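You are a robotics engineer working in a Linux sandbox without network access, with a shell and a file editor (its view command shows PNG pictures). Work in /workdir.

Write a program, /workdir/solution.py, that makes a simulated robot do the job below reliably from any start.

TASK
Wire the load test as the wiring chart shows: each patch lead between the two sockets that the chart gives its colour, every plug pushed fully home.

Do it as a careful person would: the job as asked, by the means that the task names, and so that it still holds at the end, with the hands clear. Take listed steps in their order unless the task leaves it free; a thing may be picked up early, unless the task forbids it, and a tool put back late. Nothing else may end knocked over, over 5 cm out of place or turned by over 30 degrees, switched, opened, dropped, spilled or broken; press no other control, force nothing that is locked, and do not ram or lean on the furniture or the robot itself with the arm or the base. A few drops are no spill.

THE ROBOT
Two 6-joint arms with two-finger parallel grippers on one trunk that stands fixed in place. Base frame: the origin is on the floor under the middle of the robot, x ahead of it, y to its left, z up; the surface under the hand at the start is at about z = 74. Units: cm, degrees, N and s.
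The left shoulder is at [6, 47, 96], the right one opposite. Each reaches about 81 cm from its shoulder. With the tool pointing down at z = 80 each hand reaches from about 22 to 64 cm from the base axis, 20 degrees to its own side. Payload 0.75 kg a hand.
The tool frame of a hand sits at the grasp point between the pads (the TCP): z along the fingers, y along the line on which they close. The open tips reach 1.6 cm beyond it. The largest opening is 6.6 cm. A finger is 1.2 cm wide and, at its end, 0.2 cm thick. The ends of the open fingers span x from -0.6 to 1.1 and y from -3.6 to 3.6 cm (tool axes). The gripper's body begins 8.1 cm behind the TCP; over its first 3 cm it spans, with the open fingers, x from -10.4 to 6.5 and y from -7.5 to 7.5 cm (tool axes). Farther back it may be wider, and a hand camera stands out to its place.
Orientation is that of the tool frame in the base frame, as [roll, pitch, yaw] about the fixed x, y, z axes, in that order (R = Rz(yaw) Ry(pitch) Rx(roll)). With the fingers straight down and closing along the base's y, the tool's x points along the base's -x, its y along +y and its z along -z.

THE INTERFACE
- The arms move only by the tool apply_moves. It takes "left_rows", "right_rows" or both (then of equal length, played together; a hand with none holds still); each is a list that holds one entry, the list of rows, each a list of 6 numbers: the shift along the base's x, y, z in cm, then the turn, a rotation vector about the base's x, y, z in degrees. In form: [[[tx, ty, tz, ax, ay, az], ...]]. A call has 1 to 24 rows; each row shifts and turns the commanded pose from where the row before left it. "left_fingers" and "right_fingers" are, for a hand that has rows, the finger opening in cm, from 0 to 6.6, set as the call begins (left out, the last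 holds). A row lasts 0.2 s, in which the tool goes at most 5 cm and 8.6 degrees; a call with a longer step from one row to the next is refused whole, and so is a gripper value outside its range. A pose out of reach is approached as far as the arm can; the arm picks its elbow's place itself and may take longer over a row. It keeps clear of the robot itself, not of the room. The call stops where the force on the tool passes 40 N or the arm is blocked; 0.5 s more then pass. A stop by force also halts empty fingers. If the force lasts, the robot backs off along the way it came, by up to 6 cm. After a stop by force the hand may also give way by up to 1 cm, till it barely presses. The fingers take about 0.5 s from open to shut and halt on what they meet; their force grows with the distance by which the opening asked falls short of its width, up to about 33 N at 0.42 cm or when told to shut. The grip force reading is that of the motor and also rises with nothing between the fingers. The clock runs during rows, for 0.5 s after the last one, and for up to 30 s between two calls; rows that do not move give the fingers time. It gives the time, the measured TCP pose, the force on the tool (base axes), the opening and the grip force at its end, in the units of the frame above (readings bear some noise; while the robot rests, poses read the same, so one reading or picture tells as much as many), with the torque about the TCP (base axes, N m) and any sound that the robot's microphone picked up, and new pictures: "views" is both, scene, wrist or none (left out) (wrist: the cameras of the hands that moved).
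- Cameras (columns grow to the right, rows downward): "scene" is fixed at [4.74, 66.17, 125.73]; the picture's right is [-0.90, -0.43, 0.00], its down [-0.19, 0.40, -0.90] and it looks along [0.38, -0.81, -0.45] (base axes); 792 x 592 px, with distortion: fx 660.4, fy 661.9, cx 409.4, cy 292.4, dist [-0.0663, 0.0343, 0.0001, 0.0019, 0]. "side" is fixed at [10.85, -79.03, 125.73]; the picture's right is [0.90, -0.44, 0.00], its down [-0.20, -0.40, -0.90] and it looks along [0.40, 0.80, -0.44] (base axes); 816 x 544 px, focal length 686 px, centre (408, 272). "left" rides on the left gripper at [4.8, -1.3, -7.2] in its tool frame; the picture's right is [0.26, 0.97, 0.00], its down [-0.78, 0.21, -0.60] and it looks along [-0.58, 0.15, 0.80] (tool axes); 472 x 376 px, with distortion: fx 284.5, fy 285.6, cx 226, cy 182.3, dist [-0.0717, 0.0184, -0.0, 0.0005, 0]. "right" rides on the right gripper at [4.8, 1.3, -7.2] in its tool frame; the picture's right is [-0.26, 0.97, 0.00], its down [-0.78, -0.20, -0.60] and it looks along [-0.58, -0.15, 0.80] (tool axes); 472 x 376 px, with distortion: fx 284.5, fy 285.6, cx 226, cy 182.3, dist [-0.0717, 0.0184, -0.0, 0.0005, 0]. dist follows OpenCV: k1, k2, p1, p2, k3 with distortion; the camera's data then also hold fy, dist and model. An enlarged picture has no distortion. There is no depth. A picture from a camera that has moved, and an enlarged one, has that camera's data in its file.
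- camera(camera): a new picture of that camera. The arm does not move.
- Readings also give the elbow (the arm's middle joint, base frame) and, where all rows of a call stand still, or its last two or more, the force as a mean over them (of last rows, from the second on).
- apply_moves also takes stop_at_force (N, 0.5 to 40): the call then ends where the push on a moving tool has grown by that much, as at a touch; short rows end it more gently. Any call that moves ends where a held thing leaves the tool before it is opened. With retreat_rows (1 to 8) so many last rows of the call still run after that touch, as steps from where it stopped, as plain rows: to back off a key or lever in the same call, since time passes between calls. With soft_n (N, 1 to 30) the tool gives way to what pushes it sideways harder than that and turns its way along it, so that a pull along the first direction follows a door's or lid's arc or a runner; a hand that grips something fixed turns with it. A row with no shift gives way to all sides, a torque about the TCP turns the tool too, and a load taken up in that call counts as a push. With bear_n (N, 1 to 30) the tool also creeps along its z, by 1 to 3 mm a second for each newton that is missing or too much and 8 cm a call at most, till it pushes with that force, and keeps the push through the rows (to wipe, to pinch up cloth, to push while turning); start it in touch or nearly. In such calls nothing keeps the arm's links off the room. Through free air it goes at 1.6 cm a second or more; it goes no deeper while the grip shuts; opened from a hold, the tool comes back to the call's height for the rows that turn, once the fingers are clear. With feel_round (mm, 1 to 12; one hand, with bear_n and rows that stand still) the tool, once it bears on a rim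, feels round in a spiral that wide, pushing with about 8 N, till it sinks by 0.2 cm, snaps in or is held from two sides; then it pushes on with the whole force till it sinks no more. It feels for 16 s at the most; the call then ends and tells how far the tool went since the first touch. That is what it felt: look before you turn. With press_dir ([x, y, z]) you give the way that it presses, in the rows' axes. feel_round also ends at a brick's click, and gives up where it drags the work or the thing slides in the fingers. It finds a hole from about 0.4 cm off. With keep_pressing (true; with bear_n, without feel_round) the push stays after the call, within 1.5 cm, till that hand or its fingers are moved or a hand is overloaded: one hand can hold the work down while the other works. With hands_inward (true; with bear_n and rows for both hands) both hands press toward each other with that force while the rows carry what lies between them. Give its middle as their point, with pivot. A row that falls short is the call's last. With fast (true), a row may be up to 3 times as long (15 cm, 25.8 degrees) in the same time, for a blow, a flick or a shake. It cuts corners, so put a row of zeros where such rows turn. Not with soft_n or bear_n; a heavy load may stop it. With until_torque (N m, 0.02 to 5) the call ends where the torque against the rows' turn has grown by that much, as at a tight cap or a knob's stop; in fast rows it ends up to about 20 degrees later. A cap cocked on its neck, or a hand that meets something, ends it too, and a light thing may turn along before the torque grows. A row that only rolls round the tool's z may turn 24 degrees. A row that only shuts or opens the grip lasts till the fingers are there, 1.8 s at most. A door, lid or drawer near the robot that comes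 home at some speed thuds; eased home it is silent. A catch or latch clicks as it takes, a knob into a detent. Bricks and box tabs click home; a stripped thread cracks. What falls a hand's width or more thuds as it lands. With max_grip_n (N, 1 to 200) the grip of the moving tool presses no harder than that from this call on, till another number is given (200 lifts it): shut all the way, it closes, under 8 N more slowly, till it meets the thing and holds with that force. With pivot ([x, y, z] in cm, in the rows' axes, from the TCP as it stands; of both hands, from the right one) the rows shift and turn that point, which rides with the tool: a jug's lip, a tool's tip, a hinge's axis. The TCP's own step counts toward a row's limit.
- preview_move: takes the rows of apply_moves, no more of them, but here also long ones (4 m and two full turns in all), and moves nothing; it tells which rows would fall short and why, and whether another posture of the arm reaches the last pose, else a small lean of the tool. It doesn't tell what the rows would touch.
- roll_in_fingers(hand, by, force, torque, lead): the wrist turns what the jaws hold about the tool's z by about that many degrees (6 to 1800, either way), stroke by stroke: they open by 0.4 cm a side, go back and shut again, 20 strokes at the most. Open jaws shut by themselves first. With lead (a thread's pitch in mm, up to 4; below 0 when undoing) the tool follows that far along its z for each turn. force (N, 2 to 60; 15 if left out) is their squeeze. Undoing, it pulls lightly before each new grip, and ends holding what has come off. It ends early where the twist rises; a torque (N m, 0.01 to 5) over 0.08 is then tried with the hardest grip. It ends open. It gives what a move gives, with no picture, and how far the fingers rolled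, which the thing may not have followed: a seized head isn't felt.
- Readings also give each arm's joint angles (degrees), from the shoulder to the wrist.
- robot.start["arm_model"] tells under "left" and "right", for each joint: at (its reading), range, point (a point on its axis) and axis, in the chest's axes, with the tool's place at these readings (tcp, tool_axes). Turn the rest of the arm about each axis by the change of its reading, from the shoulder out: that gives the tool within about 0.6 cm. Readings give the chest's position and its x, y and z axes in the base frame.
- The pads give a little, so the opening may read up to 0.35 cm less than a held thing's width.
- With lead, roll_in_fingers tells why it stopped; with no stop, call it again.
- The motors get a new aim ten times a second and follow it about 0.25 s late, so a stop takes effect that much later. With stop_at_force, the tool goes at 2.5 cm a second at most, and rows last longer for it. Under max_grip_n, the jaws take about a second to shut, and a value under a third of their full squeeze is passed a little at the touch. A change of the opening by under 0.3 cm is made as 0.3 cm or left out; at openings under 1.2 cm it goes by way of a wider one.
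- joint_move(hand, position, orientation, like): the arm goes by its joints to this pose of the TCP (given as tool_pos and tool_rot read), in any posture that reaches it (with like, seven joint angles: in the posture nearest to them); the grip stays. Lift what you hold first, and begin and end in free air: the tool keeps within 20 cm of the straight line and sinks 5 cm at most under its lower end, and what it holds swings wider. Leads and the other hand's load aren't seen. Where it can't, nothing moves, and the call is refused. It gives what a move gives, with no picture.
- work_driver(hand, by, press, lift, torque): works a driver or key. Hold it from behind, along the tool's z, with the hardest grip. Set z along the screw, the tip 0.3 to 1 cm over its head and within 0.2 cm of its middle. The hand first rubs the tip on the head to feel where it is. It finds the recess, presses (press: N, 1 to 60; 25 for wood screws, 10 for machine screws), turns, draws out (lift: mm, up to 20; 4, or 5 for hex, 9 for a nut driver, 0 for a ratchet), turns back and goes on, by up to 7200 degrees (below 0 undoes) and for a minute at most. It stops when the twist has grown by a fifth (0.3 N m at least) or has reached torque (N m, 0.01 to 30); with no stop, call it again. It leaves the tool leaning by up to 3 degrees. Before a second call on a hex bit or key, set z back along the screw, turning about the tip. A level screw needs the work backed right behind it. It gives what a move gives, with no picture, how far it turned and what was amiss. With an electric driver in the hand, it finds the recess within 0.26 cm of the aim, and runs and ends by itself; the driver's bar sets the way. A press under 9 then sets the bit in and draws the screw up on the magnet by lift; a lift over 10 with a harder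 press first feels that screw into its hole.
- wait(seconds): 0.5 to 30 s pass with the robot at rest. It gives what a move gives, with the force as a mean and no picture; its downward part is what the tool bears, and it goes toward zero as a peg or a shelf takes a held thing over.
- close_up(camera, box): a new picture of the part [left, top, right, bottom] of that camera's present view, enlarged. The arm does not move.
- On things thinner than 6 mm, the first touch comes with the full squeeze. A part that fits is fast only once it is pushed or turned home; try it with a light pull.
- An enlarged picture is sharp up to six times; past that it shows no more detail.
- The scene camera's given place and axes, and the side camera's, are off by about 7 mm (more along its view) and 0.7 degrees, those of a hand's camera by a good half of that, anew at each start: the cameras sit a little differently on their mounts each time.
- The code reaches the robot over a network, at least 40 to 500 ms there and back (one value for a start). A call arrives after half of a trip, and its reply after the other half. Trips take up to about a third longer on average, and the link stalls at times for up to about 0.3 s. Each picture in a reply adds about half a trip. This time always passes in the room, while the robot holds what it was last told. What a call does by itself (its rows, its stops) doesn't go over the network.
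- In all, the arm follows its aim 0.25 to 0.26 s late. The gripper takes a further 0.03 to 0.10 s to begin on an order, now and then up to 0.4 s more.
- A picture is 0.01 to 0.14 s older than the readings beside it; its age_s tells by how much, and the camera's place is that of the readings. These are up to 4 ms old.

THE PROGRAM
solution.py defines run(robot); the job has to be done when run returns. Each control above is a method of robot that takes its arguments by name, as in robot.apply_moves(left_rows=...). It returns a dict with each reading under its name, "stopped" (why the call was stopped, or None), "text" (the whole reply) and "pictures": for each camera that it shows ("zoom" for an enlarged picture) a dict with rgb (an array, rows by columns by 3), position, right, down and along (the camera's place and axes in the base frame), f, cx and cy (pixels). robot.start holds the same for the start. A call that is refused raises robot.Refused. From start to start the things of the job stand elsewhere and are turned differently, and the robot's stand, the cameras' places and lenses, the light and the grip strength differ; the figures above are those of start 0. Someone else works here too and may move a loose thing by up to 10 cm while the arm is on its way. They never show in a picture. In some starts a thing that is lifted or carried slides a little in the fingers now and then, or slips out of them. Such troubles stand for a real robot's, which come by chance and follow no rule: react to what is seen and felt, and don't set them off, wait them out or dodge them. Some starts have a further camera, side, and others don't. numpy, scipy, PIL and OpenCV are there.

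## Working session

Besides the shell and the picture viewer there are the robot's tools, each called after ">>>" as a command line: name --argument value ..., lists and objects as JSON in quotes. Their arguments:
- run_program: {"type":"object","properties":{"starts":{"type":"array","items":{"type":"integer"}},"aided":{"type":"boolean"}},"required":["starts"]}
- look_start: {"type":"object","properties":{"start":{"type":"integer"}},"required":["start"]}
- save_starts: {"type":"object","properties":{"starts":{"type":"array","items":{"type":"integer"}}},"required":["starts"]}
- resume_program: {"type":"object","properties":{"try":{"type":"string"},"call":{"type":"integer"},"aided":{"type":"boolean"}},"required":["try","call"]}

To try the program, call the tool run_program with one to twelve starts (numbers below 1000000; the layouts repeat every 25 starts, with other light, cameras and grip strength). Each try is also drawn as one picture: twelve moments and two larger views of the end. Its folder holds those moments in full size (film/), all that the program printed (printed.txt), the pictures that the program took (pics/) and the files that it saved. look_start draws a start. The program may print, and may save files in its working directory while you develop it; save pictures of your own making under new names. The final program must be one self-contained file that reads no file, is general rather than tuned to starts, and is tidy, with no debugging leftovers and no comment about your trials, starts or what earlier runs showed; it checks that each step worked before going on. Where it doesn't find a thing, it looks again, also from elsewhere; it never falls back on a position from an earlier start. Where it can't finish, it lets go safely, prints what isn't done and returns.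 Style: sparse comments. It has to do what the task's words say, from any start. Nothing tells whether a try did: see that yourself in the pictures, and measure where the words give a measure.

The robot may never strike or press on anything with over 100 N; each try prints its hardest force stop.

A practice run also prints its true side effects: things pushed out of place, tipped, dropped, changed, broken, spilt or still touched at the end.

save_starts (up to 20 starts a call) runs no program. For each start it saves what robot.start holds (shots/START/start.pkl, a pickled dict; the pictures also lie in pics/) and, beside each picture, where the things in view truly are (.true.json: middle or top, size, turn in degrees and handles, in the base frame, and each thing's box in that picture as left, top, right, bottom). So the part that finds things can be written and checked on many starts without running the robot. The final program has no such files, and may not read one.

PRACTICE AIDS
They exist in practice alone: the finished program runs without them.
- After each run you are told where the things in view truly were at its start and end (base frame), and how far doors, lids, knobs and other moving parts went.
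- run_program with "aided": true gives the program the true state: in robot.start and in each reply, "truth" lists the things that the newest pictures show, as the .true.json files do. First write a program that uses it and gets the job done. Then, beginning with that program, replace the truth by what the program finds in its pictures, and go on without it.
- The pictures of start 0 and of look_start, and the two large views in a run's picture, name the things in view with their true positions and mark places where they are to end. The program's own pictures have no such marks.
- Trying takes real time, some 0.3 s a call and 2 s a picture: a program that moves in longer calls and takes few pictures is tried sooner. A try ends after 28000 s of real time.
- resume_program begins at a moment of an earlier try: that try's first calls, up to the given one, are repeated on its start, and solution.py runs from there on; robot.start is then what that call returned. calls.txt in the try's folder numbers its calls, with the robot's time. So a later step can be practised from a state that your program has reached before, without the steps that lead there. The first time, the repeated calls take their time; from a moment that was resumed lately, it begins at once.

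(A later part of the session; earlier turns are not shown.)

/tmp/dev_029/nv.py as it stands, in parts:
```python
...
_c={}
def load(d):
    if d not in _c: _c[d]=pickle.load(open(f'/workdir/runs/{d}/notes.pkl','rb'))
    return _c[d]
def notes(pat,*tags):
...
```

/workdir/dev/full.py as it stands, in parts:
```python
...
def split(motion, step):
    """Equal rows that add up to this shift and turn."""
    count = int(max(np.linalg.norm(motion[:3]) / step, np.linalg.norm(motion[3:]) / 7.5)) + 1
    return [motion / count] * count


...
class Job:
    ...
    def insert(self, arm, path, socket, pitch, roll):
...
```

>>> run_program --starts '[319,323,313,314,315,316,317,318,320,321,322,324]' --aided true

```text
start 319: the program ran to its end; ended at 716 s after 312 calls; force stops 0; side effects: none; picture: runs/029_start319/film.png
truly, at the start (base frame, cm): yellow patch lead middle [30.6, 7.7, 74.6]; yellow patch plug middle [38.7, 15.1, 74.6], turned -62.0 degrees; yellow patch plug middle [41.7, 10.7, 74.6], turned -67.0 degrees; red patch lead middle [32.9, 6.2, 74.4]; red patch plug middle [44.2, 5.8, 74.6], turned -107.0 degrees; red patch plug middle [42.7, 1.2, 74.6], turned -104.0 degrees; green patch lead middle [34.3, -16.1, 74.3]; green patch plug middle [43.1, -11.9, 74.6], turned -57.0 degrees; green patch plug middle [45.7, -15.9, 74.6], turned -57.0 degrees; black patch lead middle [28.6, -20.7, 74.3]; black patch plug middle [39.8, -20.5, 74.6], turned -102.0 degrees; black patch plug middle [38.8, -25.2, 74.6], turned -102.0 degrees; blue patch lead middle [30.0, -35.8, 74.3]; blue patch plug middle [41.0, -33.9, 74.6], turned -93.0 degrees; blue patch plug middle [40.8, -38.7, 74.6], turned -93.0 degrees; burnt power module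 middle [34.1, 29.0, 74.9], turned -84.0 degrees
truly, at the end (base frame, cm): yellow patch lead middle [45.8, -2.5, 77.4]; yellow patch plug middle [50.9, 6.8, 78.0], turned 91.0 degrees; yellow patch plug middle [50.9, -11.4, 78.0], turned -91.0 degrees; red patch lead middle [41.0, 3.8, 75.8]; red patch plug middle [50.9, 11.2, 78.0], turned -90.0 degrees; red patch plug middle [50.9, -0.3, 78.0], turned -90.0 degrees; green patch lead middle [41.2, -24.6, 76.1]; green patch plug middle [50.9, -24.6, 78.0], turned -90.0 degrees; green patch plug middle [50.9, -31.0, 78.0], turned -91.0 degrees; black patch lead middle [40.5, -10.2, 76.2]; black patch plug middle [51.0, -4.7, 78.0], turned -90.0 degrees; black patch plug middle [50.9, -15.8, 78.0], turned -90.0 degrees; blue patch lead middle [40.8, -28.0, 76.2]; blue patch plug middle [50.9, -20.2, 78.0], turned -90.0 degrees; blue patch plug middle [50.9, -35.4, 78.0], turned -90.0 degrees; long thumb nut middle [34.1, 40.6, 79.6], turned -90.0 degrees
All leads are wired as the chart shows.
{'yellow': 1, 'blue': 1} {'yellow': 1, 'blue': 1}

start 323: the program ran to its end; ended at 700 s after 283 calls; force stops 0; side effects: none; picture: runs/029_start323/film.png
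truly, at the start (base frame, cm): yellow patch lead middle [34.0, 19.7, 74.3]; yellow patch plug middle [44.2, 24.2, 74.6], turned -77.0 degrees; yellow patch plug middle [45.1, 19.5, 74.6], turned -86.0 degrees; red patch lead middle [27.6, 9.7, 74.3]; red patch plug middle [37.8, 11.0, 74.6], turned -96.0 degrees; red patch plug middle [39.0, 6.9, 74.6], turned -99.0 degrees; green patch lead middle [32.8, -0.9, 74.3]; green patch plug middle [43.7, 1.5, 74.6], turned -90.0 degrees; green patch plug middle [43.7, -3.3, 74.6], turned -90.0 degrees; black patch lead middle [27.5, -12.0, 74.3]; black patch plug middle [38.4, -9.5, 74.6], turned -90.0 degrees; black patch plug middle [38.4, -14.3, 74.6], turned -90.0 degrees; blue patch lead middle [38.7, -15.8, 74.2]; blue patch plug middle [48.7, -10.6, 74.6], turned -98.0 degrees; blue patch plug middle [48.1, -15.3, 74.6], turned -98.0 degrees; burnt power module middle [34.1, 39.0, 74.9], turned -84.0 degrees
truly, at the end (base frame, cm): yellow patch lead middle [41.1, 7.5, 76.8]; yellow patch plug middle [50.9, 16.8, 78.0], turned -89.0 degrees; yellow patch plug middle [50.9, -1.4, 78.0], turned -90.0 degrees; red patch lead middle [40.5, 15.5, 76.1]; red patch plug middle [50.9, 21.2, 78.0], turned -90.0 degrees; red patch plug middle [50.9, 9.7, 78.0], turned -90.0 degrees; green patch lead middle [40.3, -17.4, 76.1]; green patch plug middle [50.9, -14.6, 78.0], turned -90.0 degrees; green patch plug middle [50.9, -21.0, 78.0], turned -90.0 degrees; black patch lead middle [40.5, -1.2, 76.2]; black patch plug middle [50.9, 5.3, 78.0], turned -89.0 degrees; black patch plug middle [50.9, -5.8, 78.0], turned -90.0 degrees; blue patch lead middle [41.5, -19.3, 76.2]; blue patch plug middle [50.9, -10.2, 78.0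], turned -90.0 degrees; blue patch plug middle [50.9, -25.4, 78.0], turned -90.0 degrees; long thumb nut middle [34.1, 50.6, 79.6], turned -90.0 degrees
truly, parts that move: shipping carton left bottom flap turns from 90 (shut) to 0 (open) degrees: 0 at the start, 0 to 0 on the way, 0 at the end
All leads are wired as the chart shows.
{'yellow': 2} {'yellow': 2}

start 313: the program ran to its end; ended at 635 s after 291 calls; force stops 0; side effects: none; picture: runs/029_start313/film.png
truly, at the start (base frame, cm): yellow patch lead middle [32.7, 20.8, 74.3]; yellow patch plug middle [42.5, 26.1, 74.6], turned -74.0 degrees; yellow patch plug middle [43.8, 21.5, 74.6], turned -74.0 degrees; red patch lead middle [34.8, 8.6, 74.3]; red patch plug middle [44.8, 13.4, 74.6], turned -77.0 degrees; red patch plug middle [45.9, 8.7, 74.6], turned -77.0 degrees; green patch lead middle [31.7, 1.4, 74.3]; green patch plug middle [42.7, -0.7, 74.6], turned -113.0 degrees; green patch plug middle [40.8, -5.1, 74.6], turned -113.0 degrees; black patch lead middle [35.1, -9.2, 74.3]; black patch plug middle [46.3, -9.3, 74.6], turned -103.0 degrees; black patch plug middle [45.2, -14.0, 74.6], turned -103.0 degrees; blue patch lead middle [33.2, -19.3, 74.3]; blue patch plug middle [44.3, -17.5, 74.6], turned -93.0 degrees; blue patch plug middle [44.0, -22.3, 74.6], turned -93.0 degrees; mains adapter box middle [39.1, -37.5, 76.0], turned -6.0 degrees
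truly, at the end (base frame, cm): yellow patch lead middle [41.2, 7.7, 76.7]; yellow patch plug middle [50.9, 16.8, 78.0], turned -90.0 degrees; yellow patch plug middle [50.9, -1.4, 78.0], turned -91.0 degrees; red patch lead middle [40.6, 15.7, 76.1]; red patch plug middle [50.9, 21.2, 78.0], turned -90.0 degrees; red patch plug middle [50.9, 9.7, 78.0], turned -90.0 degrees; green patch lead middle [40.3, -18.1, 76.2]; green patch plug middle [50.9, -14.6, 78.0], turned -90.0 degrees; green patch plug middle [50.9, -21.0, 78.0], turned -90.0 degrees; black patch lead middle [40.5, -0.2, 76.2]; black patch plug middle [50.9, 5.3, 78.0], turned -90.0 degrees; black patch plug middle [50.9, -5.8, 78.0], turned -90.0 degrees; blue patch lead middle [40.8, -17.8, 76.2]; blue patch plug middle [50.9, -10.2, 78.0], turned -90.0 degrees; blue patch plug middle [50.9, -25.4, 78.0], turned -90.0 degrees; long thumb nut middle [34.1, 50.6, 79.6], turned -90.0 degrees
truly, parts that move: shipping carton left bottom flap turns from 90 (shut) to 0 (open) degrees: 0 at the start, 0 to 0 on the way, 0 at the end
All leads are wired as the chart shows.
{3: 1, 'green': 1, 'red': 1} {'green': 1, 'red': 1}

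start 314: the program ran to its end; ended at 621 s after 263 calls; force stops 0; side effects: none; picture: runs/029_start314/film.png
truly, at the start (base frame, cm): yellow patch lead middle [25.1, 19.8, 74.3]; yellow patch plug middle [36.3, 18.9, 74.6], turned -107.0 degrees; yellow patch plug middle [34.8, 14.3, 74.6], turned -107.0 degrees; red patch lead middle [33.0, 6.9, 74.3]; red patch plug middle [42.4, 12.5, 74.6], turned -75.0 degrees; red patch plug middle [44.3, 8.0, 74.6], turned -72.0 degrees; green patch lead middle [31.4, 2.4, 74.4]; green patch plug middle [42.5, 2.2, 74.6], turned -104.0 degrees; green patch plug middle [41.5, -2.6, 74.6], turned -106.0 degrees; black patch lead middle [34.6, -13.6, 74.3]; black patch plug middle [44.7, -8.6, 74.6], turned -77.0 degrees; black patch plug middle [45.8, -13.3, 74.6], turned -77.0 degrees; blue patch lead middle [33.9, -24.6, 74.3]; blue patch plug middle [43.9, -19.5, 74.6], turned -76.0 degrees; blue patch plug middle [45.1, -24.2, 74.6], turned -76.0 degrees; burnt power module middle [34.1, 39.0, 74.9], turned -84.0 degrees
truly, at the end (base frame, cm): yellow patch lead middle [41.2, 7.7, 76.5]; yellow patch plug middle [50.9, 16.8, 78.0], turned -90.0 degrees; yellow patch plug middle [50.9, -1.4, 78.0], turned -90.0 degrees; red patch lead middle [40.5, 15.5, 76.1]; red patch plug middle [50.9, 21.2, 78.0], turned -90.0 degrees; red patch plug middle [50.9, 9.7, 78.0], turned -90.0 degrees; green patch lead middle [40.3, -17.7, 76.1]; green patch plug middle [51.0, -14.6, 78.0], turned -90.0 degrees; green patch plug middle [50.9, -21.0, 78.0], turned -90.0 degrees; black patch lead middle [40.4, -0.1, 76.2]; black patch plug middle [50.9, 5.3, 78.0], turned -89.0 degrees; black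 patch plug middle [50.9, -5.8, 78.0], turned -90.0 degrees; blue patch lead middle [40.8, -17.9, 76.3]; blue patch plug middle [50.9, -10.2, 78.0], turned -89.0 degrees; blue patch plug middle [50.9, -25.4, 78.0], turned -90.0 degrees; long thumb nut middle [34.1, 50.6, 79.6], turned -90.0 degrees
truly, parts that move: shipping carton left bottom flap turns from 90 (shut) to 0 (open) degrees: 0 at the start, 0 to 0 on the way, 0 at the end
All leads are wired as the chart shows.
{} {}

start 315: the program ran to its end; ended at 602 s after 269 calls; force stops 0; side effects: none; picture: runs/029_start315/film.png
truly, at the start (base frame, cm): yellow patch lead middle [30.5, 16.8, 74.3]; yellow patch plug middle [39.8, 23.0, 74.6], turned -68.0 degrees; yellow patch plug middle [41.5, 18.6, 74.6], turned -69.0 degrees; red patch lead middle [35.5, 10.3, 74.3]; red patch plug middle [46.0, 14.2, 74.6], turned -82.0 degrees; red patch plug middle [46.7, 9.5, 74.6], turned -82.0 degrees; green patch lead middle [31.9, -2.3, 74.3]; green patch plug middle [42.3, 1.9, 74.6], turned -81.0 degrees; green patch plug middle [43.1, -2.9, 74.6], turned -81.0 degrees; black patch lead middle [31.7, -11.0, 74.3]; black patch plug middle [42.8, -9.1, 74.6], turned -93.0 degrees; black patch plug middle [42.5, -13.9, 74.6], turned -93.0 degrees; blue patch lead middle [32.5, -28.4, 74.3]; blue patch plug middle [43.2, -24.9, 74.6], turned -84.0 degrees; blue patch plug middle [43.6, -29.7, 74.6], turned -84.0 degrees; mains adapter box middle [39.1, -37.5, 76.0], turned -6.0 degrees
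truly, at the end (base frame, cm): yellow patch lead middle [41.2, 7.7, 76.5]; yellow patch plug middle [50.9, 16.8, 78.0], turned -90.0 degrees; yellow patch plug middle [50.9, -1.4, 78.0], turned -90.0 degrees; red patch lead middle [40.6, 15.7, 76.1]; red patch plug middle [50.9, 21.2, 78.0], turned -90.0 degrees; red patch plug middle [50.9, 9.7, 78.0], turned -90.0 degrees; green patch lead middle [40.2, -17.9, 76.1]; green patch plug middle [50.9, -14.6, 78.0], turned -90.0 degrees; green patch plug middle [50.9, -21.0, 78.0], turned -90.0 degrees; black patch lead middle [40.4, -0.2, 76.2]; black patch plug middle [50.9, 5.3, 78.0], turned -89.0 degrees; black patch plug middle [50.9, -5.8, 78.0], turned -90.0 degrees; blue patch lead middle [40.7, -17.8, 76.5]; blue patch plug middle [50.9, -10.2, 78.0], turned -90.0 degrees; blue patch plug middle [50.9, -25.4, 78.0], turned -90.0 degrees; long thumb nut middle [34.1, 50.6, 79.6], turned -90.0 degrees
truly, parts that move: shipping carton left bottom flap turns from 90 (shut) to 0 (open) degrees: 0 at the start, 0 to 0 on the way, 0 at the end
All leads are wired as the chart shows.
{'red': 1} {'red': 1}

start 316: the program ran to its end; ended at 717 s after 303 calls; force stops 0; side effects: none; picture: runs/029_start316/film.png
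truly, at the start (base frame, cm): yellow patch lead middle [32.0, 17.7, 74.3]; yellow patch plug middle [42.1, 22.5, 74.6], turned -77.0 degrees; yellow patch plug middle [43.2, 17.8, 74.6], turned -77.0 degrees; red patch lead middle [34.7, 2.9, 74.3]; red patch plug middle [43.9, 9.2, 74.6], turned -68.0 degrees; red patch plug middle [45.7, 4.7, 74.6], turned -68.0 degrees; green patch lead middle [30.3, -1.8, 74.5]; green patch plug middle [41.1, 1.0, 74.6], turned -88.0 degrees; green patch plug middle [41.4, -3.8, 74.6], turned -90.0 degrees; black patch lead middle [37.7, -4.3, 74.3]; black patch plug middle [48.7, -2.2, 74.6], turned -92.0 degrees; black patch plug middle [48.5, -7.0, 74.6], turned -92.0 degrees; blue patch lead middle [36.4, -28.2, 74.3]; blue patch plug middle [46.8, -24.1, 74.6], turned -81.0 degrees; blue patch plug middle [47.6, -28.8, 74.6], turned -81.0 degrees; mains adapter box middle [39.1, -37.5, 76.0], turned -6.0 degrees
truly, at the end (base frame, cm): yellow patch lead middle [41.3, 8.0, 76.4]; yellow patch plug middle [50.9, 16.8, 78.0], turned -90.0 degrees; yellow patch plug middle [50.9, -1.4, 78.0], turned -90.0 degrees; red patch lead middle [40.6, 14.9, 76.1]; red patch plug middle [50.9, 21.2, 78.0], turned -90.0 degrees; red patch plug middle [50.9, 9.7, 78.0], turned -90.0 degrees; green patch lead middle [40.2, -18.0, 76.3]; green patch plug middle [50.9, -14.6, 78.0], turned -90.0 degrees; green patch plug middle [50.9, -21.0, 78.0], turned -90.0 degrees; black patch lead middle [40.5, 0.2, 76.1]; black patch plug middle [50.9, 5.3, 78.0], turned -90.0 degrees; black patch plug middle [50.9, -5.8, 78.0], turned -91.0 degrees; blue patch lead middle [40.8, -17.8, 76.1]; blue patch plug middle [50.9, -10.2, 78.0],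 turned -89.0 degrees; blue patch plug middle [51.0, -25.4, 78.0], turned -90.0 degrees; long thumb nut middle [34.0, 50.6, 79.6], turned -90.0 degrees
truly, parts that move: shipping carton left bottom flap turns from 90 (shut) to 0 (open) degrees: 0 at the start, 0 to 0 on the way, 0 at the end
All leads are wired as the chart shows.
{5: 1, 'black': 1, 3: 1} {'black': 1}

start 317: the program ran to its end; ended at 647 s after 280 calls; force stops 0; side effects: none; picture: runs/029_start317/film.png
truly, at the start (base frame, cm): yellow patch lead middle [35.1, 17.5, 74.3]; yellow patch plug middle [45.0, 22.9, 74.6], turned -74.0 degrees; yellow patch plug middle [46.3, 18.2, 74.6], turned -74.0 degrees; red patch lead middle [33.2, 9.9, 74.3]; red patch plug middle [43.6, 13.9, 74.6], turned -81.0 degrees; red patch plug middle [44.3, 9.2, 74.6], turned -81.0 degrees; green patch lead middle [27.1, -2.0, 74.3]; green patch plug middle [37.7, 1.7, 74.6], turned -83.0 degrees; green patch plug middle [38.3, -3.0, 74.6], turned -83.0 degrees; black patch lead middle [37.2, -14.3, 74.3]; black patch plug middle [45.9, -7.8, 74.6], turned -65.0 degrees; black patch plug middle [48.5, -11.9, 74.6], turned -70.0 degrees; blue patch lead middle [30.6, -22.5, 74.3]; blue patch plug middle [42.0, -24.3, 74.6], turned -113.0 degrees; blue patch plug middle [39.6, -28.8, 74.6], turned -112.0 degrees; burnt power module middle [34.0, 39.0, 74.9], turned -84.0 degrees
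truly, at the end (base frame, cm): yellow patch lead middle [41.2, 7.6, 76.5]; yellow patch plug middle [50.9, 16.8, 78.0], turned -90.0 degrees; yellow patch plug middle [50.9, -1.4, 78.0], turned -90.0 degrees; red patch lead middle [40.6, 15.7, 76.0]; red patch plug middle [50.9, 21.2, 78.0], turned -90.0 degrees; red patch plug middle [50.9, 9.7, 78.0], turned -90.0 degrees; green patch lead middle [40.3, -17.9, 76.2]; green patch plug middle [51.0, -14.6, 78.0], turned -90.0 degrees; green patch plug middle [51.0, -21.0, 78.0], turned -90.0 degrees; black patch lead middle [40.4, -0.1, 76.3]; black patch plug middle [50.9, 5.3, 78.0], turned -90.0 degrees; black patch plug middle [50.9, -5.8, 78.0], turned -90.0 degrees; blue patch lead middle [40.7, -17.8, 76.5]; blue patch plug middle [51.0, -10.2, 78.0], turned -90.0 degrees; blue patch plug middle [50.9, -25.4, 78.0], turned -90.0 degrees; long thumb nut middle [34.0, 50.6, 79.6], turned -90.0 degrees
truly, parts that move: shipping carton left bottom flap turns from 90 (shut) to 0 (open) degrees: 0 at the start, 0 to 0 on the way, 0 at the end
All leads are wired as the chart shows.
{'red': 1, 3: 1} {'red': 1}

start 318: the program ran to its end; ended at 625 s after 283 calls; force stops 0; side effects: none; picture: runs/029_start318/film.png
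truly, at the start (base frame, cm): yellow patch lead middle [25.9, 23.0, 74.3]; yellow patch plug middle [37.1, 22.9, 74.6], turned -103.0 degrees; yellow patch plug middle [36.1, 18.7, 74.6], turned -100.0 degrees; red patch lead middle [32.1, 14.8, 74.3]; red patch plug middle [42.8, 18.0, 74.6], turned -84.0 degrees; red patch plug middle [43.2, 13.2, 74.6], turned -86.0 degrees; green patch lead middle [35.4, 1.2, 74.3]; green patch plug middle [44.9, 7.2, 74.6], turned -70.0 degrees; green patch plug middle [46.5, 2.7, 74.6], turned -70.0 degrees; black patch lead middle [27.0, -10.0, 74.4]; black patch plug middle [37.1, -5.0, 74.6], turned -74.0 degrees; black patch plug middle [38.2, -9.8, 74.6], turned -79.0 degrees; blue patch lead middle [33.8, -14.0, 74.3]; blue patch plug middle [45.0, -15.9, 74.6], turned -112.0 degrees; blue patch plug middle [42.9, -20.3, 74.6], turned -111.0 degrees; burnt power module middle [34.1, 44.0, 74.9], turned -84.0 degrees
truly, at the end (base frame, cm): yellow patch lead middle [41.2, 12.8, 76.7]; yellow patch plug middle [50.9, 21.8, 78.0], turned -90.0 degrees; yellow patch plug middle [50.9, 3.6, 78.0], turned -90.0 degrees; red patch lead middle [40.5, 20.5, 76.1]; red patch plug middle [50.9, 26.2, 78.0], turned -90.0 degrees; red patch plug middle [50.9, 14.7, 78.0], turned -91.0 degrees; green patch lead middle [40.3, -12.3, 75.9]; green patch plug middle [50.9, -9.6, 78.0], turned -90.0 degrees; green patch plug middle [50.9, -16.0, 78.0], turned -90.0 degrees; black patch lead middle [40.5, 4.1, 76.0]; black patch plug middle [50.9, 10.3, 78.0], turned -90.0 degrees; black patch plug middle [50.9, -0.8, 78.0], turned -90.0 degrees; blue patch lead middle [40.7, -12.7, 76.5]; blue patch plug middle [50.9, -5.2,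 78.0], turned -90.0 degrees; blue patch plug middle [50.9, -20.4, 78.0], turned -90.0 degrees; long thumb nut middle [34.1, 55.6, 79.6], turned -90.0 degrees
truly, parts that move: shipping carton left bottom flap turns from 90 (shut) to 0 (open) degrees: 0 at the start, 0 to 0 on the way, 0 at the end
All leads are wired as the chart shows.
{'blue': 1, 'yellow': 1} {'blue': 1, 'yellow': 1}

start 320: the program ran to its end; ended at 716 s after 315 calls; force stops 0; side effects: none; picture: runs/029_start320/film.png
truly, at the start (base frame, cm): yellow patch lead middle [26.0, 31.0, 74.3]; yellow patch plug middle [37.2, 29.8, 74.6], turned -109.0 degrees; yellow patch plug middle [35.6, 25.2, 74.6], turned -109.0 degrees; red patch lead middle [35.0, 16.0, 74.3]; red patch plug middle [44.2, 22.4, 74.6], turned -67.0 degrees; red patch plug middle [46.0, 18.0, 74.6], turned -67.0 degrees; green patch lead middle [29.1, 4.6, 74.3]; green patch plug middle [38.2, 11.2, 74.6], turned -66.0 degrees; green patch plug middle [40.1, 6.8, 74.6], turned -66.0 degrees; black patch lead middle [37.4, -2.0, 74.3]; black patch plug middle [46.6, 4.3, 74.6], turned -68.0 degrees; black patch plug middle [48.4, -0.2, 74.6], turned -68.0 degrees; blue patch lead middle [30.8, -11.2, 74.3]; blue patch plug middle [41.5, -14.8, 74.6], turned -121.0 degrees; blue patch plug middle [39.0, -18.9, 74.6], turned -121.0 degrees; mains adapter box middle [39.1, -27.5, 76.0], turned -6.0 degrees
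truly, at the end (base frame, cm): yellow patch lead middle [41.3, 18.6, 76.6]; yellow patch plug middle [50.9, 26.8, 78.0], turned -90.0 degrees; yellow patch plug middle [50.9, 8.6, 78.0], turned -91.0 degrees; red patch lead middle [40.5, 25.6, 76.1]; red patch plug middle [50.9, 31.2, 78.0], turned -90.0 degrees; red patch plug middle [50.9, 19.7, 78.0], turned -91.0 degrees; green patch lead middle [40.2, -7.8, 76.1]; green patch plug middle [51.0, -4.6, 78.0], turned -90.0 degrees; green patch plug middle [50.9, -11.0, 78.0], turned -90.0 degrees; black patch lead middle [40.4, 10.0, 76.2]; black patch plug middle [50.9, 15.3, 78.0], turned -90.0 degrees; black patch plug middle [50.9, 4.2, 78.0], turned -90.0 degrees; blue patch lead middle [40.7, -7.6, 76.5]; blue patch plug middle [50.9, -0.2, 78.0], turned -91.0 degrees; blue patch plug middle [50.9, -15.4, 78.0], turned -90.0 degrees; shipping carton left bottom flap middle [29.1, -43.5, 74.8], turned to 0.0 degrees (shut 90.0, open 0.0)
truly, parts that move: shipping carton left bottom flap turns from 90 (shut) to 0 (open) degrees: 0 at the start, 0 to 0 on the way, 0 at the end
All leads are wired as the chart shows.
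{'green': 1, 'blue': 2, 6: 1} {'blue': 2}

start 321: the program ran to its end; ended at 647 s after 291 calls; force stops 0; side effects: none; picture: runs/029_start321/film.png
truly, at the start (base frame, cm): yellow patch lead middle [30.5, 25.0, 74.3]; yellow patch plug middle [41.6, 23.5, 74.6], turned -110.0 degrees; yellow patch plug middle [39.9, 19.0, 74.6], turned -110.0 degrees; red patch lead middle [36.3, 10.7, 74.3]; red patch plug middle [47.4, 11.4, 74.6], turned -99.0 degrees; red patch plug middle [46.7, 6.7, 74.6], turned -99.0 degrees; green patch lead middle [28.4, 2.9, 74.3]; green patch plug middle [39.6, 2.1, 74.6], turned -107.0 degrees; green patch plug middle [38.2, -2.5, 74.6], turned -107.0 degrees; black patch lead middle [37.2, -12.8, 74.3]; black patch plug middle [46.1, -6.0, 74.6], turned -65.0 degrees; black patch plug middle [48.1, -10.3, 74.6], turned -65.0 degrees; blue patch lead middle [36.8, -29.5, 74.3]; blue patch plug middle [46.8, -24.3, 74.6], turned -75.0 degrees; blue patch plug middle [48.0, -29.0, 74.6], turned -75.0 degrees; burnt power module middle [34.1, 39.0, 74.9], turned -84.0 degrees
truly, at the end (base frame, cm): yellow patch lead middle [41.8, 9.8, 76.9]; yellow patch plug middle [50.9, 16.8, 78.0], turned -90.0 degrees; yellow patch plug middle [50.9, -1.4, 78.0], turned -91.0 degrees; red patch lead middle [40.7, 14.3, 76.2]; red patch plug middle [51.0, 21.2, 78.0], turned -90.0 degrees; red patch plug middle [51.0, 9.7, 78.0], turned -90.0 degrees; green patch lead middle [40.4, -17.9, 75.7]; green patch plug middle [50.9, -14.6, 78.0], turned -90.0 degrees; green patch plug middle [50.9, -21.0, 78.0], turned -90.0 degrees; black patch lead middle [40.5, 0.6, 76.4]; black patch plug middle [51.0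, 5.3, 78.0], turned -90.0 degrees; black patch plug middle [50.9, -5.8, 78.0], turned -90.0 degrees; blue patch lead middle [40.8, -18.0, 76.2]; blue patch plug middle [50.9, -10.2, 78.0], turned -90.0 degrees; blue patch plug middle [50.9, -25.4, 78.0], turned -90.0 degrees; long thumb nut middle [34.1, 50.6, 79.6], turned -90.0 degrees
truly, parts that move: shipping carton left bottom flap turns from 90 (shut) to 0 (open) degrees: 0 at the start, 0 to 0 on the way, 0 at the end
All leads are wired as the chart shows.
{'black': 1.3, 3: 1, 'blue': 1} {'black': 1, 'blue': 1}

start 322: the program ran to its end; ended at 702 s after 316 calls; force stops 0; side effects: none; picture: runs/029_start322/film.png
truly, at the start (base frame, cm): yellow patch lead middle [27.1, 26.8, 74.3]; yellow patch plug middle [37.2, 22.1, 74.6], turned -128.0 degrees; yellow patch plug middle [34.3, 18.3, 74.6], turned -128.0 degrees; red patch lead middle [34.4, 14.1, 74.3]; red patch plug middle [45.6, 14.0, 74.6], turned -103.0 degrees; red patch plug middle [44.5, 9.3, 74.6], turned -103.0 degrees; green patch lead middle [31.5, 4.5, 74.3]; green patch plug middle [42.2, 1.1, 74.6], turned -120.0 degrees; green patch plug middle [39.8, -3.0, 74.6], turned -120.0 degrees; black patch lead middle [31.3, -12.2, 74.3]; black patch plug middle [41.6, -7.7, 74.6], turned -79.0 degrees; black patch plug middle [42.5, -12.4, 74.6], turned -79.0 degrees; blue patch lead middle [27.9, -23.8, 74.3]; blue patch plug middle [39.1, -23.2, 74.6], turned -99.0 degrees; blue patch plug middle [38.3, -27.9, 74.6], turned -99.0 degrees; burnt power module middle [34.0, 39.0, 74.9], turned -84.0 degrees
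truly, at the end (base frame, cm): yellow patch lead middle [41.2, 7.6, 76.7]; yellow patch plug middle [50.9, 16.8, 78.0], turned -90.0 degrees; yellow patch plug middle [50.9, -1.4, 78.0], turned -90.0 degrees; red patch lead middle [40.5, 15.4, 76.1]; red patch plug middle [50.9, 21.2, 78.0], turned -90.0 degrees; red patch plug middle [50.9, 9.7, 78.0], turned -90.0 degrees; green patch lead middle [40.6, -17.7, 76.8]; green patch plug middle [50.9, -14.6, 78.0], turned -90.0 degrees; green patch plug middle [50.9, -21.0, 78.0], turned -90.0 degrees; black patch lead middle [40.4, 0.0, 76.4]; black patch plug middle [50.9, 5.3, 78.0], turned -90.0 degrees; black patch plug middle [50.9, -5.8, 78.0], turned -90.0 degrees; blue patch lead middle [40.6, -17.2, 77.5]; blue patch plug middle [50.9, -10.2, 78.0], turned -90.0 degrees; blue patch plug middle [50.9, -25.4, 78.0], turned -90.0 degrees; long thumb nut middle [34.0, 50.6, 79.6], turned -90.0 degrees
truly, parts that move: shipping carton left bottom flap turns from 90 (shut) to 0 (open) degrees: 0 at the start, 0 to 0 on the way, 0 at the end
All leads are wired as the chart shows.
{'green': 1, 4: 1, 3: 1, 'blue': 1} {'blue': 1}

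start 324: the program ran to its end; ended at 960 s after 417 calls; force stops 1, the hardest at 42 N; side effects: none; picture: runs/029_start324/film.png
truly, at the start (base frame, cm): yellow patch lead middle [28.2, 24.7, 74.3]; yellow patch plug middle [38.6, 28.7, 74.6], turned -82.0 degrees; yellow patch plug middle [39.3, 24.0, 74.6], turned -82.0 degrees; red patch lead middle [27.9, 15.8, 74.3]; red patch plug middle [38.3, 19.8, 74.6], turned -81.0 degrees; red patch plug middle [39.0, 15.1, 74.6], turned -81.0 degrees; green patch lead middle [33.6, 3.3, 74.3]; green patch plug middle [42.0, 9.6, 74.6], turned -53.0 degrees; green patch plug middle [44.8, 5.7, 74.6], turned -53.0 degrees; black patch lead middle [28.0, -3.0, 74.3]; black patch plug middle [38.9, -0.3, 74.6], turned -88.0 degrees; black patch plug middle [39.0, -5.0, 74.6], turned -88.0 degrees; blue patch lead middle [36.1, -8.8, 74.2]; blue patch plug middle [46.6, -4.5, 74.6], turned -84.0 degrees; blue patch plug middle [47.1, -9.2, 74.6], turned -84.0 degrees; burnt power module middle [34.1, 49.0, 74.9], turned -84.0 degrees
truly, at the end (base frame, cm): yellow patch lead middle [41.3, 17.5, 76.1]; yellow patch plug middle [50.9, 26.8, 78.0], turned -90.0 degrees; yellow patch plug middle [50.9, 8.6, 78.0], turned -90.0 degrees; red patch lead middle [44.6, 25.5, 77.7]; red patch plug middle [50.9, 31.2, 78.0], turned -90.0 degrees; red patch plug middle [50.9, 19.7, 78.0], turned -90.0 degrees; green patch lead middle [40.5, -6.2, 76.1]; green patch plug middle [50.9, -4.6, 78.0], turned -90.0 degrees; green patch plug middle [50.9, -11.0, 78.0], turned -90.0 degrees; black patch lead middle [43.7, 4.6, 76.5]; black patch plug middle [50.8, 15.3, 78.0], turned -89.0 degrees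; black patch plug middle [50.9, 4.2, 78.0], turned -91.0 degrees; blue patch lead middle [40.8, -8.2, 76.3]; blue patch plug middle [50.9, -0.2, 78.0], turned -90.0 degrees; blue patch plug middle [50.9, -15.4, 78.0], turned -90.0 degrees; shipping carton left bottom flap middle [29.1, -43.5, 74.8], turned to 0.0 degrees (shut 90.0, open 0.0)
truly, parts that move: shipping carton left bottom flap turns from 90 (shut) to 0 (open) degrees: 0 at the start, 0 to 0 on the way, 0 at the end
All leads are wired as the chart shows.
{0: 1, 'green': 4, 'yellow': 6.999999999999998} {'green': 2, 'yellow': 1}
```

```bash
cd /workdir; python3 dev/sm.py '029*' | sed -E 's/(D[0-9.]+\([^)]*\)) \1( \1)*/\1*/' | cut -c1-160 | awk '/^==/{h=$2; if(h~/324/)print; next} h~/324/ || !/other leads lie|P[0-9]+-$|I[0-9]:0.[3-9].*\+$/ {print substr(h,10), $0}'; grep -E "INSPECT" runs/029_start324/log.txt | tail -10 | cut -c1-60 | paste -sd' '; python3 - <<'E'
import pickle
C=pickle.load(open('/workdir/runs/029_start324/calls.pkl','rb')); last=None
for i,c in enumerate(C):
    for t in c[2].get('truth',[]):
        if 'black' in t.get('name','') and 'plug' in t['name'] and abs(t['middle'][1]-15.3)<.3 and t['middle'][0]>49 and t['middle']!=last: last=t['middle']; print(i+1,last,end='; ')
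E
```

```text
313 91 blu(0.9 44,-17,28) s6 r 25,0,0,0 a a miss0.07 a a P24+
314 
316 195 !!no black is within reach D2.4(33,-7>30,3)
319 133 yel(0.8 41,12,105) s4 l 25,-5,0,None way0.7/1.0 !!something is in way of yellow D1.2(41,12>30,12) D1.4(37,-0>29,7) D2.1(37,-2>29,6)
320 38 gre(0.8 37,9,73) s7 r 25,0,0,5 a>-0.3 a>-0.4 !!plug sits badly in fingers
320 293 I6:0.10,0.90 P10+
321 170 bla(0.7 49,-6,-26) s3 r 25,5,0,20 !!black is not where it was
321 172 !!no black is within reach D2.5(33,-4>30,-15)
322 84 gre(0.9 42,0,59) s7 r 25,0,0,0 a>-0.6 !!plug sits badly in fingers
322 211 bla(0.9 41,-11,-57) s5 r 25,0,0,0 a a miss0.02 a a P20+
== 029_start324 clean 8
324 15 red(1.0 37,20,10) s0 l 25,0,0,0 a a miss-0.04 a a a P24-
324 50 I0:0.37,0.91 P18+
324 175 gre(0.8 43,5,35) s8 r 25,0,0,0 way2.3/-2.5S !!other leads lie too near green D2.7(28,5>25,16)
324 212 yel(0.9 46,20,-22) s4 l 25,0,0,0 !!yellow is not where it was
324 215 yel(0.9 46,20,-21) s4 l 25,0,0,0 !!yellow is not where it was
324 218 yel(0.9 46,20,-21) s4 l 25,0,0,0 !!yellow is not where it was
324 221 yel(0.8 46,20,-21) s4 l 25,0,0,0 !!yellow is not where it was
324 224 yel(0.9 46,20,-22) s4 l 25,0,0,0 !!yellow is not where it was
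324 227 yel(0.9 46,20,-20) s4 l 25,0,0,0 !!yellow is not where it was
324 230 yel(0.9 46,20,-22) s4 l 25,0,0,0 !!yellow is not where it was
324 233 yel(0.9 46,20,-22) s4 l 25,0,0,0 !!yellow is not where it was
324 236 yel(0.9 46,20,-21) s4 l 25,0,0,0 !!yellow is not where it was
324 239 yel(0.9 46,20,-21) s4 l 25,0,0,0 !!yellow is not where it was
324 240 gre(0.7 40,6,-11) s8 r 25,10,0,0 way0.6/0.0S !!plug has slipped out of fingers
324 256 gre(0.9 42,-2,18) s8 r 25,0,0,0 way1.2/0.5S !!other leads lie too near green D2.7(26,-0>26,-11)
324 268 yel(0.9 46,20,-22) s4 l 25,0,0,0 !!yellow is not where it was
324 272 yel(0.9 46,20,-21) s4 l 25,0,0,0 !!yellow is not where it was
324 276 yel(0.9 46,20,-22) s4 l 25,0,0,0 !!yellow is not where it was
324 279 yel(0.8 46,20,-20) s4 l 25,0,0,0 !!yellow is not where it was
324 282 yel(0.9 46,20,-20) s4 l 25,0,0,0 !!yellow is not where it was
324 285 yel(0.9 46,20,-21) s4 l 25,0,0,0 !!yellow is not where it was
324 311 gre(0.9 37,3,85) s7 r 25,0,0,0 way0.8/0.0S a a a !!lead is caught
324 352 yel(0.9 46,20,-22) s4 l 25,0,0,0 !!yellow is not where it was
324 355 yel(0.9 46,20,-21) s4 l 25,0,0,0 !!yellow is not where it was
324 358 yel(0.9 46,20,-21) s4 l 25,0,0,0 !!yellow is not where it was
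324 361 yel(0.9 46,20,-21) s4 l 25,0,0,0 !!yellow is not where it was
324 362 !!a yellow is not to be seen D2.6(33,28>30,17)
324 384 yel(0.9 35,9,-79) s4 l 25,0,0,0 a a P18+ I0:0.00,0.89
407 INSPECT  socket=0 gap=0.00 clear=0.89 407 INSPECT  socket=1 gap=-0.06 clear=0.90 409 INSPECT  socket=2 gap=-0.10 clear=0.89 409 INSPECT  socket=3 gap=-0.09 clear=0.69 411 INSPECT  socket=4 gap=-0.11 clear=0.90 411 INSPECT  socket=5 gap=-0.17 clear=0.69 414 INSPECT  socket=6 gap=-0.08 clear=0.89 414 INSPECT  socket=7 gap=-0.11 clear=0.88 416 INSPECT  socket=8 gap=-0.06 clear=0.89 416 INSPECT  socket=9 gap=-0.10 clear=0.89Traceback (most recent call last):
  File "<stdin>", line 5, in <module>
KeyError: 'middle'
```

```bash
cd /workdir; python3 - <<'E'
import pickle
C=pickle.load(open('/workdir/runs/029_start324/calls.pkl','rb')); last=None
t=[t for t in C[-5][2].get('truth',[]) or C[-6][2]['truth'] if 'plug' in t['name']][0]; print(t)
E
sed -n 1,40p /tmp/pulled.py | head -30; python3 dev/nv.py 029_start324 213,409,411 3 440 0:5
```

```text
{'name': 'yellow patch plug', 'centre': [50.9, 26.8, 78.0], 'size': [1.2, 1.2, 4.6], 'yaw': -90.0, 'tilt': 90, 'foot_top_z': [77.3, 78.7]}
import sys; sys.path.insert(0,'/workdir/dev')
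import nv
from nv import *
for run in sorted(r for p in sys.argv[1:] for r in glob.glob('/workdir/runs/'+p)):
    C=pickle.load(open(run+'/calls.pkl','rb')); N=notes(run.split('/')[-1]); so=N[-1]['sockets']; last={}
    for k,(name,kw,r) in enumerate(C):
        for t in r.get('truth') or []:
            if 'plug' in t['name'] and abs(t['centre'][2]-78)<.6 and t['centre'][0]>49.6:
                s=int(abs(so[:,1]-t['centre'][1]).argmin()); x=t['centre'][0]
                if s in last and x<last[s][1]-.05: print(run[-11:],'socket',s,last[s],'->',k+1,x)
                last[s]=(k+1,x)
    print(run[-11:],{s:v for s,v in sorted(last.items()) if v[1]<50.85}); nv._c.clear()
```

View /workdir/v/a.png

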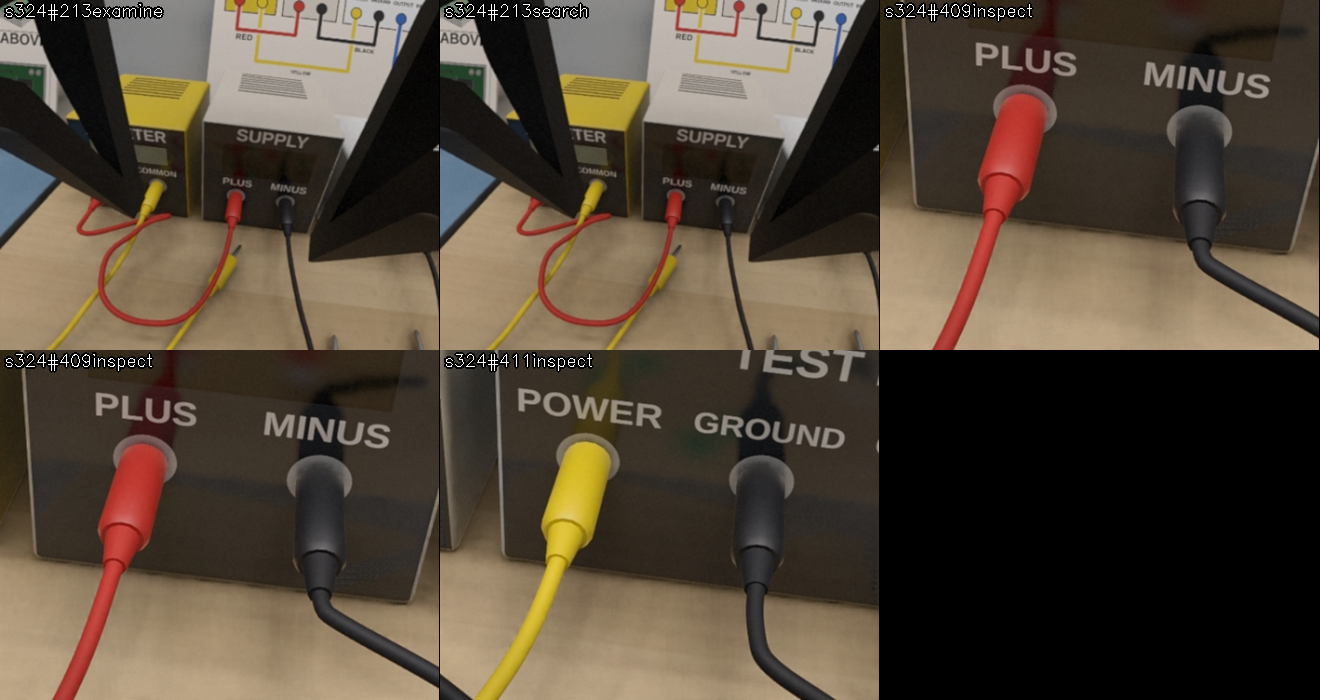

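```bash
cd /workdir; python3 /tmp/pulled.py '029*' '025*' | grep -v "{}"; sed -n '/^311 WIRE/,/STATE/p' runs/029_start324/log.txt | sed -E 's/q4,5 -?[0-9]+ -?[0-9]+//; s/ t [0-9.]+//' | cut -c1-130 | tail -16; cat > /tmp/gaps.py <<'E'
import sys; sys.path.insert(0,'/workdir/dev')
import nv
from nv import *
from collections import defaultdict
G=defaultdict(list)
for run in sorted(glob.glob('/workdir/runs/02[459]_*')):
    d=run.split('/')[-1]; C=pickle.load(open(run+'/calls.pkl','rb'))
    for n in notes(d,'inspect'):
        y=n['sockets'][n['socket'],1]; x=None
        for c in C[:n['n']][::-1]:
            T=[t for t in c[2].get('truth') or [] if 'plug' in t['name'] and abs(t['centre'][2]-78)<.6 and t['centre'][0]>49.6 and abs(t['centre'][1]-y)<1.5]
            if T: x=T[0]['centre'][0]; break
        G['black' if n['socket'] in(3,5) else 'other',x].append(n['gap'])
    nv._c.clear()
for k in sorted(G,key=str): print(k,len(G[k]),np.percentile(G[k],[0,10,50,90,97,100]))
E
python3 /tmp/gaps.py
```

```text
25_start100 socket 0 (147, 51.0) -> 148 50.9
25_start100 socket 3 (192, 50.5) -> 193 50.4
25_start100 socket 3 (203, 51.0) -> 204 50.9
25_start100 socket 7 (286, 51.0) -> 287 50.9
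25_start104 socket 0 (89, 50.5) -> 90 50.4
25_start104 socket 8 (262, 51.0) -> 263 50.9
25_start104 socket 6 (280, 51.0) -> 281 50.9
25_start105 socket 9 (34, 51.0) -> 35 50.9
25_start105 socket 2 (229, 51.0) -> 230 50.9
25_start105 socket 3 (253, 50.5) -> 254 50.4
25_start105 socket 2 (316, 51.0) -> 317 50.9
25_start105 socket 2 (325, 51.0) -> 326 50.9
25_start105 socket 2 (329, 51.0) -> 330 50.9
25_start106 socket 8 (81, 51.0) -> 82 50.9
25_start106 socket 7 (104, 51.0) -> 105 50.9
25_start107 socket 2 (59, 51.0) -> 60 50.9
25_start107 socket 8 (84, 51.0) -> 85 50.9
25_start107 socket 6 (258, 51.0) -> 259 50.9
25_start108 socket 4 (86, 51.0) -> 87 50.9
25_start108 socket 2 (148, 50.9) -> 149 50.7
25_start108 socket 2 (149, 50.7) -> 150 50.6
25_start108 socket 2 (164, 51.0) -> 165 50.9
25_start108 socket 3 (223, 51.0) -> 224 50.9
25_start109 socket 8 (37, 50.5) -> 38 50.4
25_start109 socket 4 (92, 51.0) -> 93 50.9
25_start109 socket 9 (197, 51.0) -> 198 50.9
25_start109 socket 6 (218, 51.0) -> 219 50.9
25_start109 socket 7 (253, 51.0) -> 254 50.9
25_start109 socket 8 (302, 51.0) -> 303 50.9
25_start109 socket 7 (328, 50.9) -> 329 50.8
25_start110 socket 7 (67, 51.0) -> 68 50.9
25_start110 socket 3 (200, 50.4) -> 201 50.3
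25_start111 socket 2 (145, 51.0) -> 146 50.9
25_start111 socket 1 (150, 51.0) -> 151 50.9
25_start112 socket 6 (245, 51.0) -> 246 50.9
25_start112 socket 9 (294, 51.0) -> 295 50.9
25_start112 socket 5 (313, 51.0) -> 314 50.9
29_start313 socket 3 (34, 50.5) -> 35 50.4
29_start313 socket 3 (44, 51.0) -> 45 50.9
29_start313 socket 1 (174, 51.0) -> 175 50.9
29_start313 socket 2 (195, 51.0) -> 196 50.9
29_start313 socket 7 (275, 51.0) -> 276 50.9
29_start314 socket 1 (115, 51.0) -> 116 50.9
29_start314 socket 5 (200, 51.0) -> 201 50.9
29_start315 socket 2 (129, 51.0) -> 130 50.9
29_start315 socket 6 (231, 51.0) -> 232 50.9
29_start316 socket 6 (85, 51.0) -> 86 50.9
29_start316 socket 8 (134, 51.0) -> 135 50.9
29_start316 socket 7 (158, 51.0) -> 159 50.9
29_start316 socket 5 (202, 51.0) -> 203 50.9
29_start317 socket 3 (185, 50.4) -> 186 50.3
29_start317 socket 9 (264, 51.0) -> 265 50.9
29_start318 socket 8 (92, 51.0) -> 93 50.9
29_start318 socket 7 (116, 51.0) -> 117 50.9
29_start318 socket 0 (199, 51.0) -> 200 50.9
29_start319 socket 0 (37, 51.0) -> 38 50.9
29_start319 socket 1 (129, 51.0) -> 130 50.9
29_start321 socket 4 (81, 51.0) -> 82 50.9
29_start321 socket 3 (213, 50.4) -> 214 50.3
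29_start322 socket 7 (117, 51.0) -> 118 50.9
29_start322 socket 4 (150, 51.0) -> 151 50.9
29_start322 socket 3 (195, 50.4) -> 196 50.3
29_start322 socket 3 (206, 51.0) -> 207 50.9
29_start322 socket 9 (261, 51.0) -> 262 50.9
29_start322 socket 6 (300, 51.0) -> 301 50.9
29_start323 socket 2 (58, 51.0) -> 59 50.9
29_start323 socket 3 (78, 51.0) -> 79 50.9
29_start323 socket 9 (147, 51.0) -> 148 50.9
29_start323 socket 1 (241, 51.0) -> 242 50.9
29_start324 socket 0 (48, 50.6) -> 49 50.5
29_start324 socket 1 (207, 51.0) -> 208 50.9
29_start324 socket 8 (307, 51.0) -> 308 50.9
29_start324 socket 3 (324, 50.9) -> 325 50.8
29_start324 socket 7 (346, 51.0) -> 347 50.9
29_start324 {3: (417, 50.8)}
   317 r [37.29, 3.28, 76.57] [175.0, 26.8, -105.4] F [-0.9, -0.4, 2.1] w 2.55   
   318 r [37.15, 3.33, 76.52] [174.8, 26.8, -105.1] F [-0.71, -1.77, 2.58] w 1.08   
318 GRIP right colour=green gap=0.00 press=0.90
   319 r [44.31, -3.17, 79.69] [178.5, 23.2, 177.0] F [-3.97, 0.51, 1.16] w 1.08   
320 AIM  socket=7 pitch=25 miss=[ 4.43 -1.86 -0.5 ] axis=[ 1.45 -0.34] seen=0.81 size=1.05 share=0.94 ahead=0.22
   321 r [46.38, -3.56, 79.42] [177.6, 23.6, 176.7] F [-6.37, 1.7, 1.63] w 1.08   
322 AIM  socket=7 pitch=25 miss=[ 2.44 -1.54 -0.3 ] axis=[ 1.33 -0.41] seen=0.83 size=1.05 share=0.85 ahead=0.14
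   323 r [46.99, -3.81, 79.46] [177.2, 24.4, 176.6] F [-7.59, 4.88, 1.63] w 1.12   
324 AIM  socket=7 pitch=25 miss=[ 1.81 -1.29 -0.43] axis=[1.26 1.33] seen=0.81 size=1.05 share=0.85 ahead=0.15
   325 r [48.66, -8.41, 77.88] [-179.2, 20.6, 172.6] F [-17.54, -10.4, 3.95] w 1.05   
325 TROUBLE text=the lead is caught
   326 r [43.94, -9.25, 78.36] [177.0, 22.7, 174.6] F [1.0, 0.9, 2.5] w 1.05   
   327 r [43.9, -9.3, 76.93] [177.0, 22.7, 174.5] F [0.6, 1.0, 2.7] w 1.05   
   328 r [43.78, -9.53, 76.59] [177.6, 22.4, 174.3] F [-2.39, -2.84, 2.22] w 2.45   
   329 r [39.54, -9.05, 87.45] [177.2, 22.5, 173.9] F [4.6, 6.4, -1.4] w 2.45   
329 STATE [0, 1, 2, 3, 5, 6, 8, 9] []
('black', 50.0) 1 [0.93 0.93 0.93 0.93 0.93 0.93]
('black', 50.3) 2 [0.54 0.55 0.58 0.61 0.62 0.62]
('black', 50.4) 6 [0.38 0.39 0.43 0.48 0.49 0.5 ]
('black', 50.5) 4 [0.39 0.39 0.4  0.4  0.4  0.4 ]
('black', 50.8) 1 [-0.09 -0.09 -0.09 -0.09 -0.09 -0.09]
('black', 50.9) 69 [-0.27 -0.24 -0.19 -0.13 -0.11 -0.1 ]
('black', 51.0) 6 [-0.24 -0.2  -0.16 -0.12 -0.11 -0.11]
('other', 50.4) 2 [0.47 0.48 0.5  0.52 0.53 0.53]
('other', 50.5) 3 [0.37 0.38 0.42 0.43 0.43 0.43]
('other', 50.6) 4 [0.18 0.18 0.22 0.27 0.27 0.27]
('other', 50.7) 8 [0.1  0.16 0.2  0.22 0.23 0.23]
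('other', 50.8) 4 [0.06 0.06 0.07 0.08 0.09 0.09]
('other', 50.9) 301 [-0.44 -0.11 -0.08 -0.04  0.    0.2 ]
('other', 51.0) 22 [-0.11 -0.11 -0.09  0.2   0.26  0.31]
```

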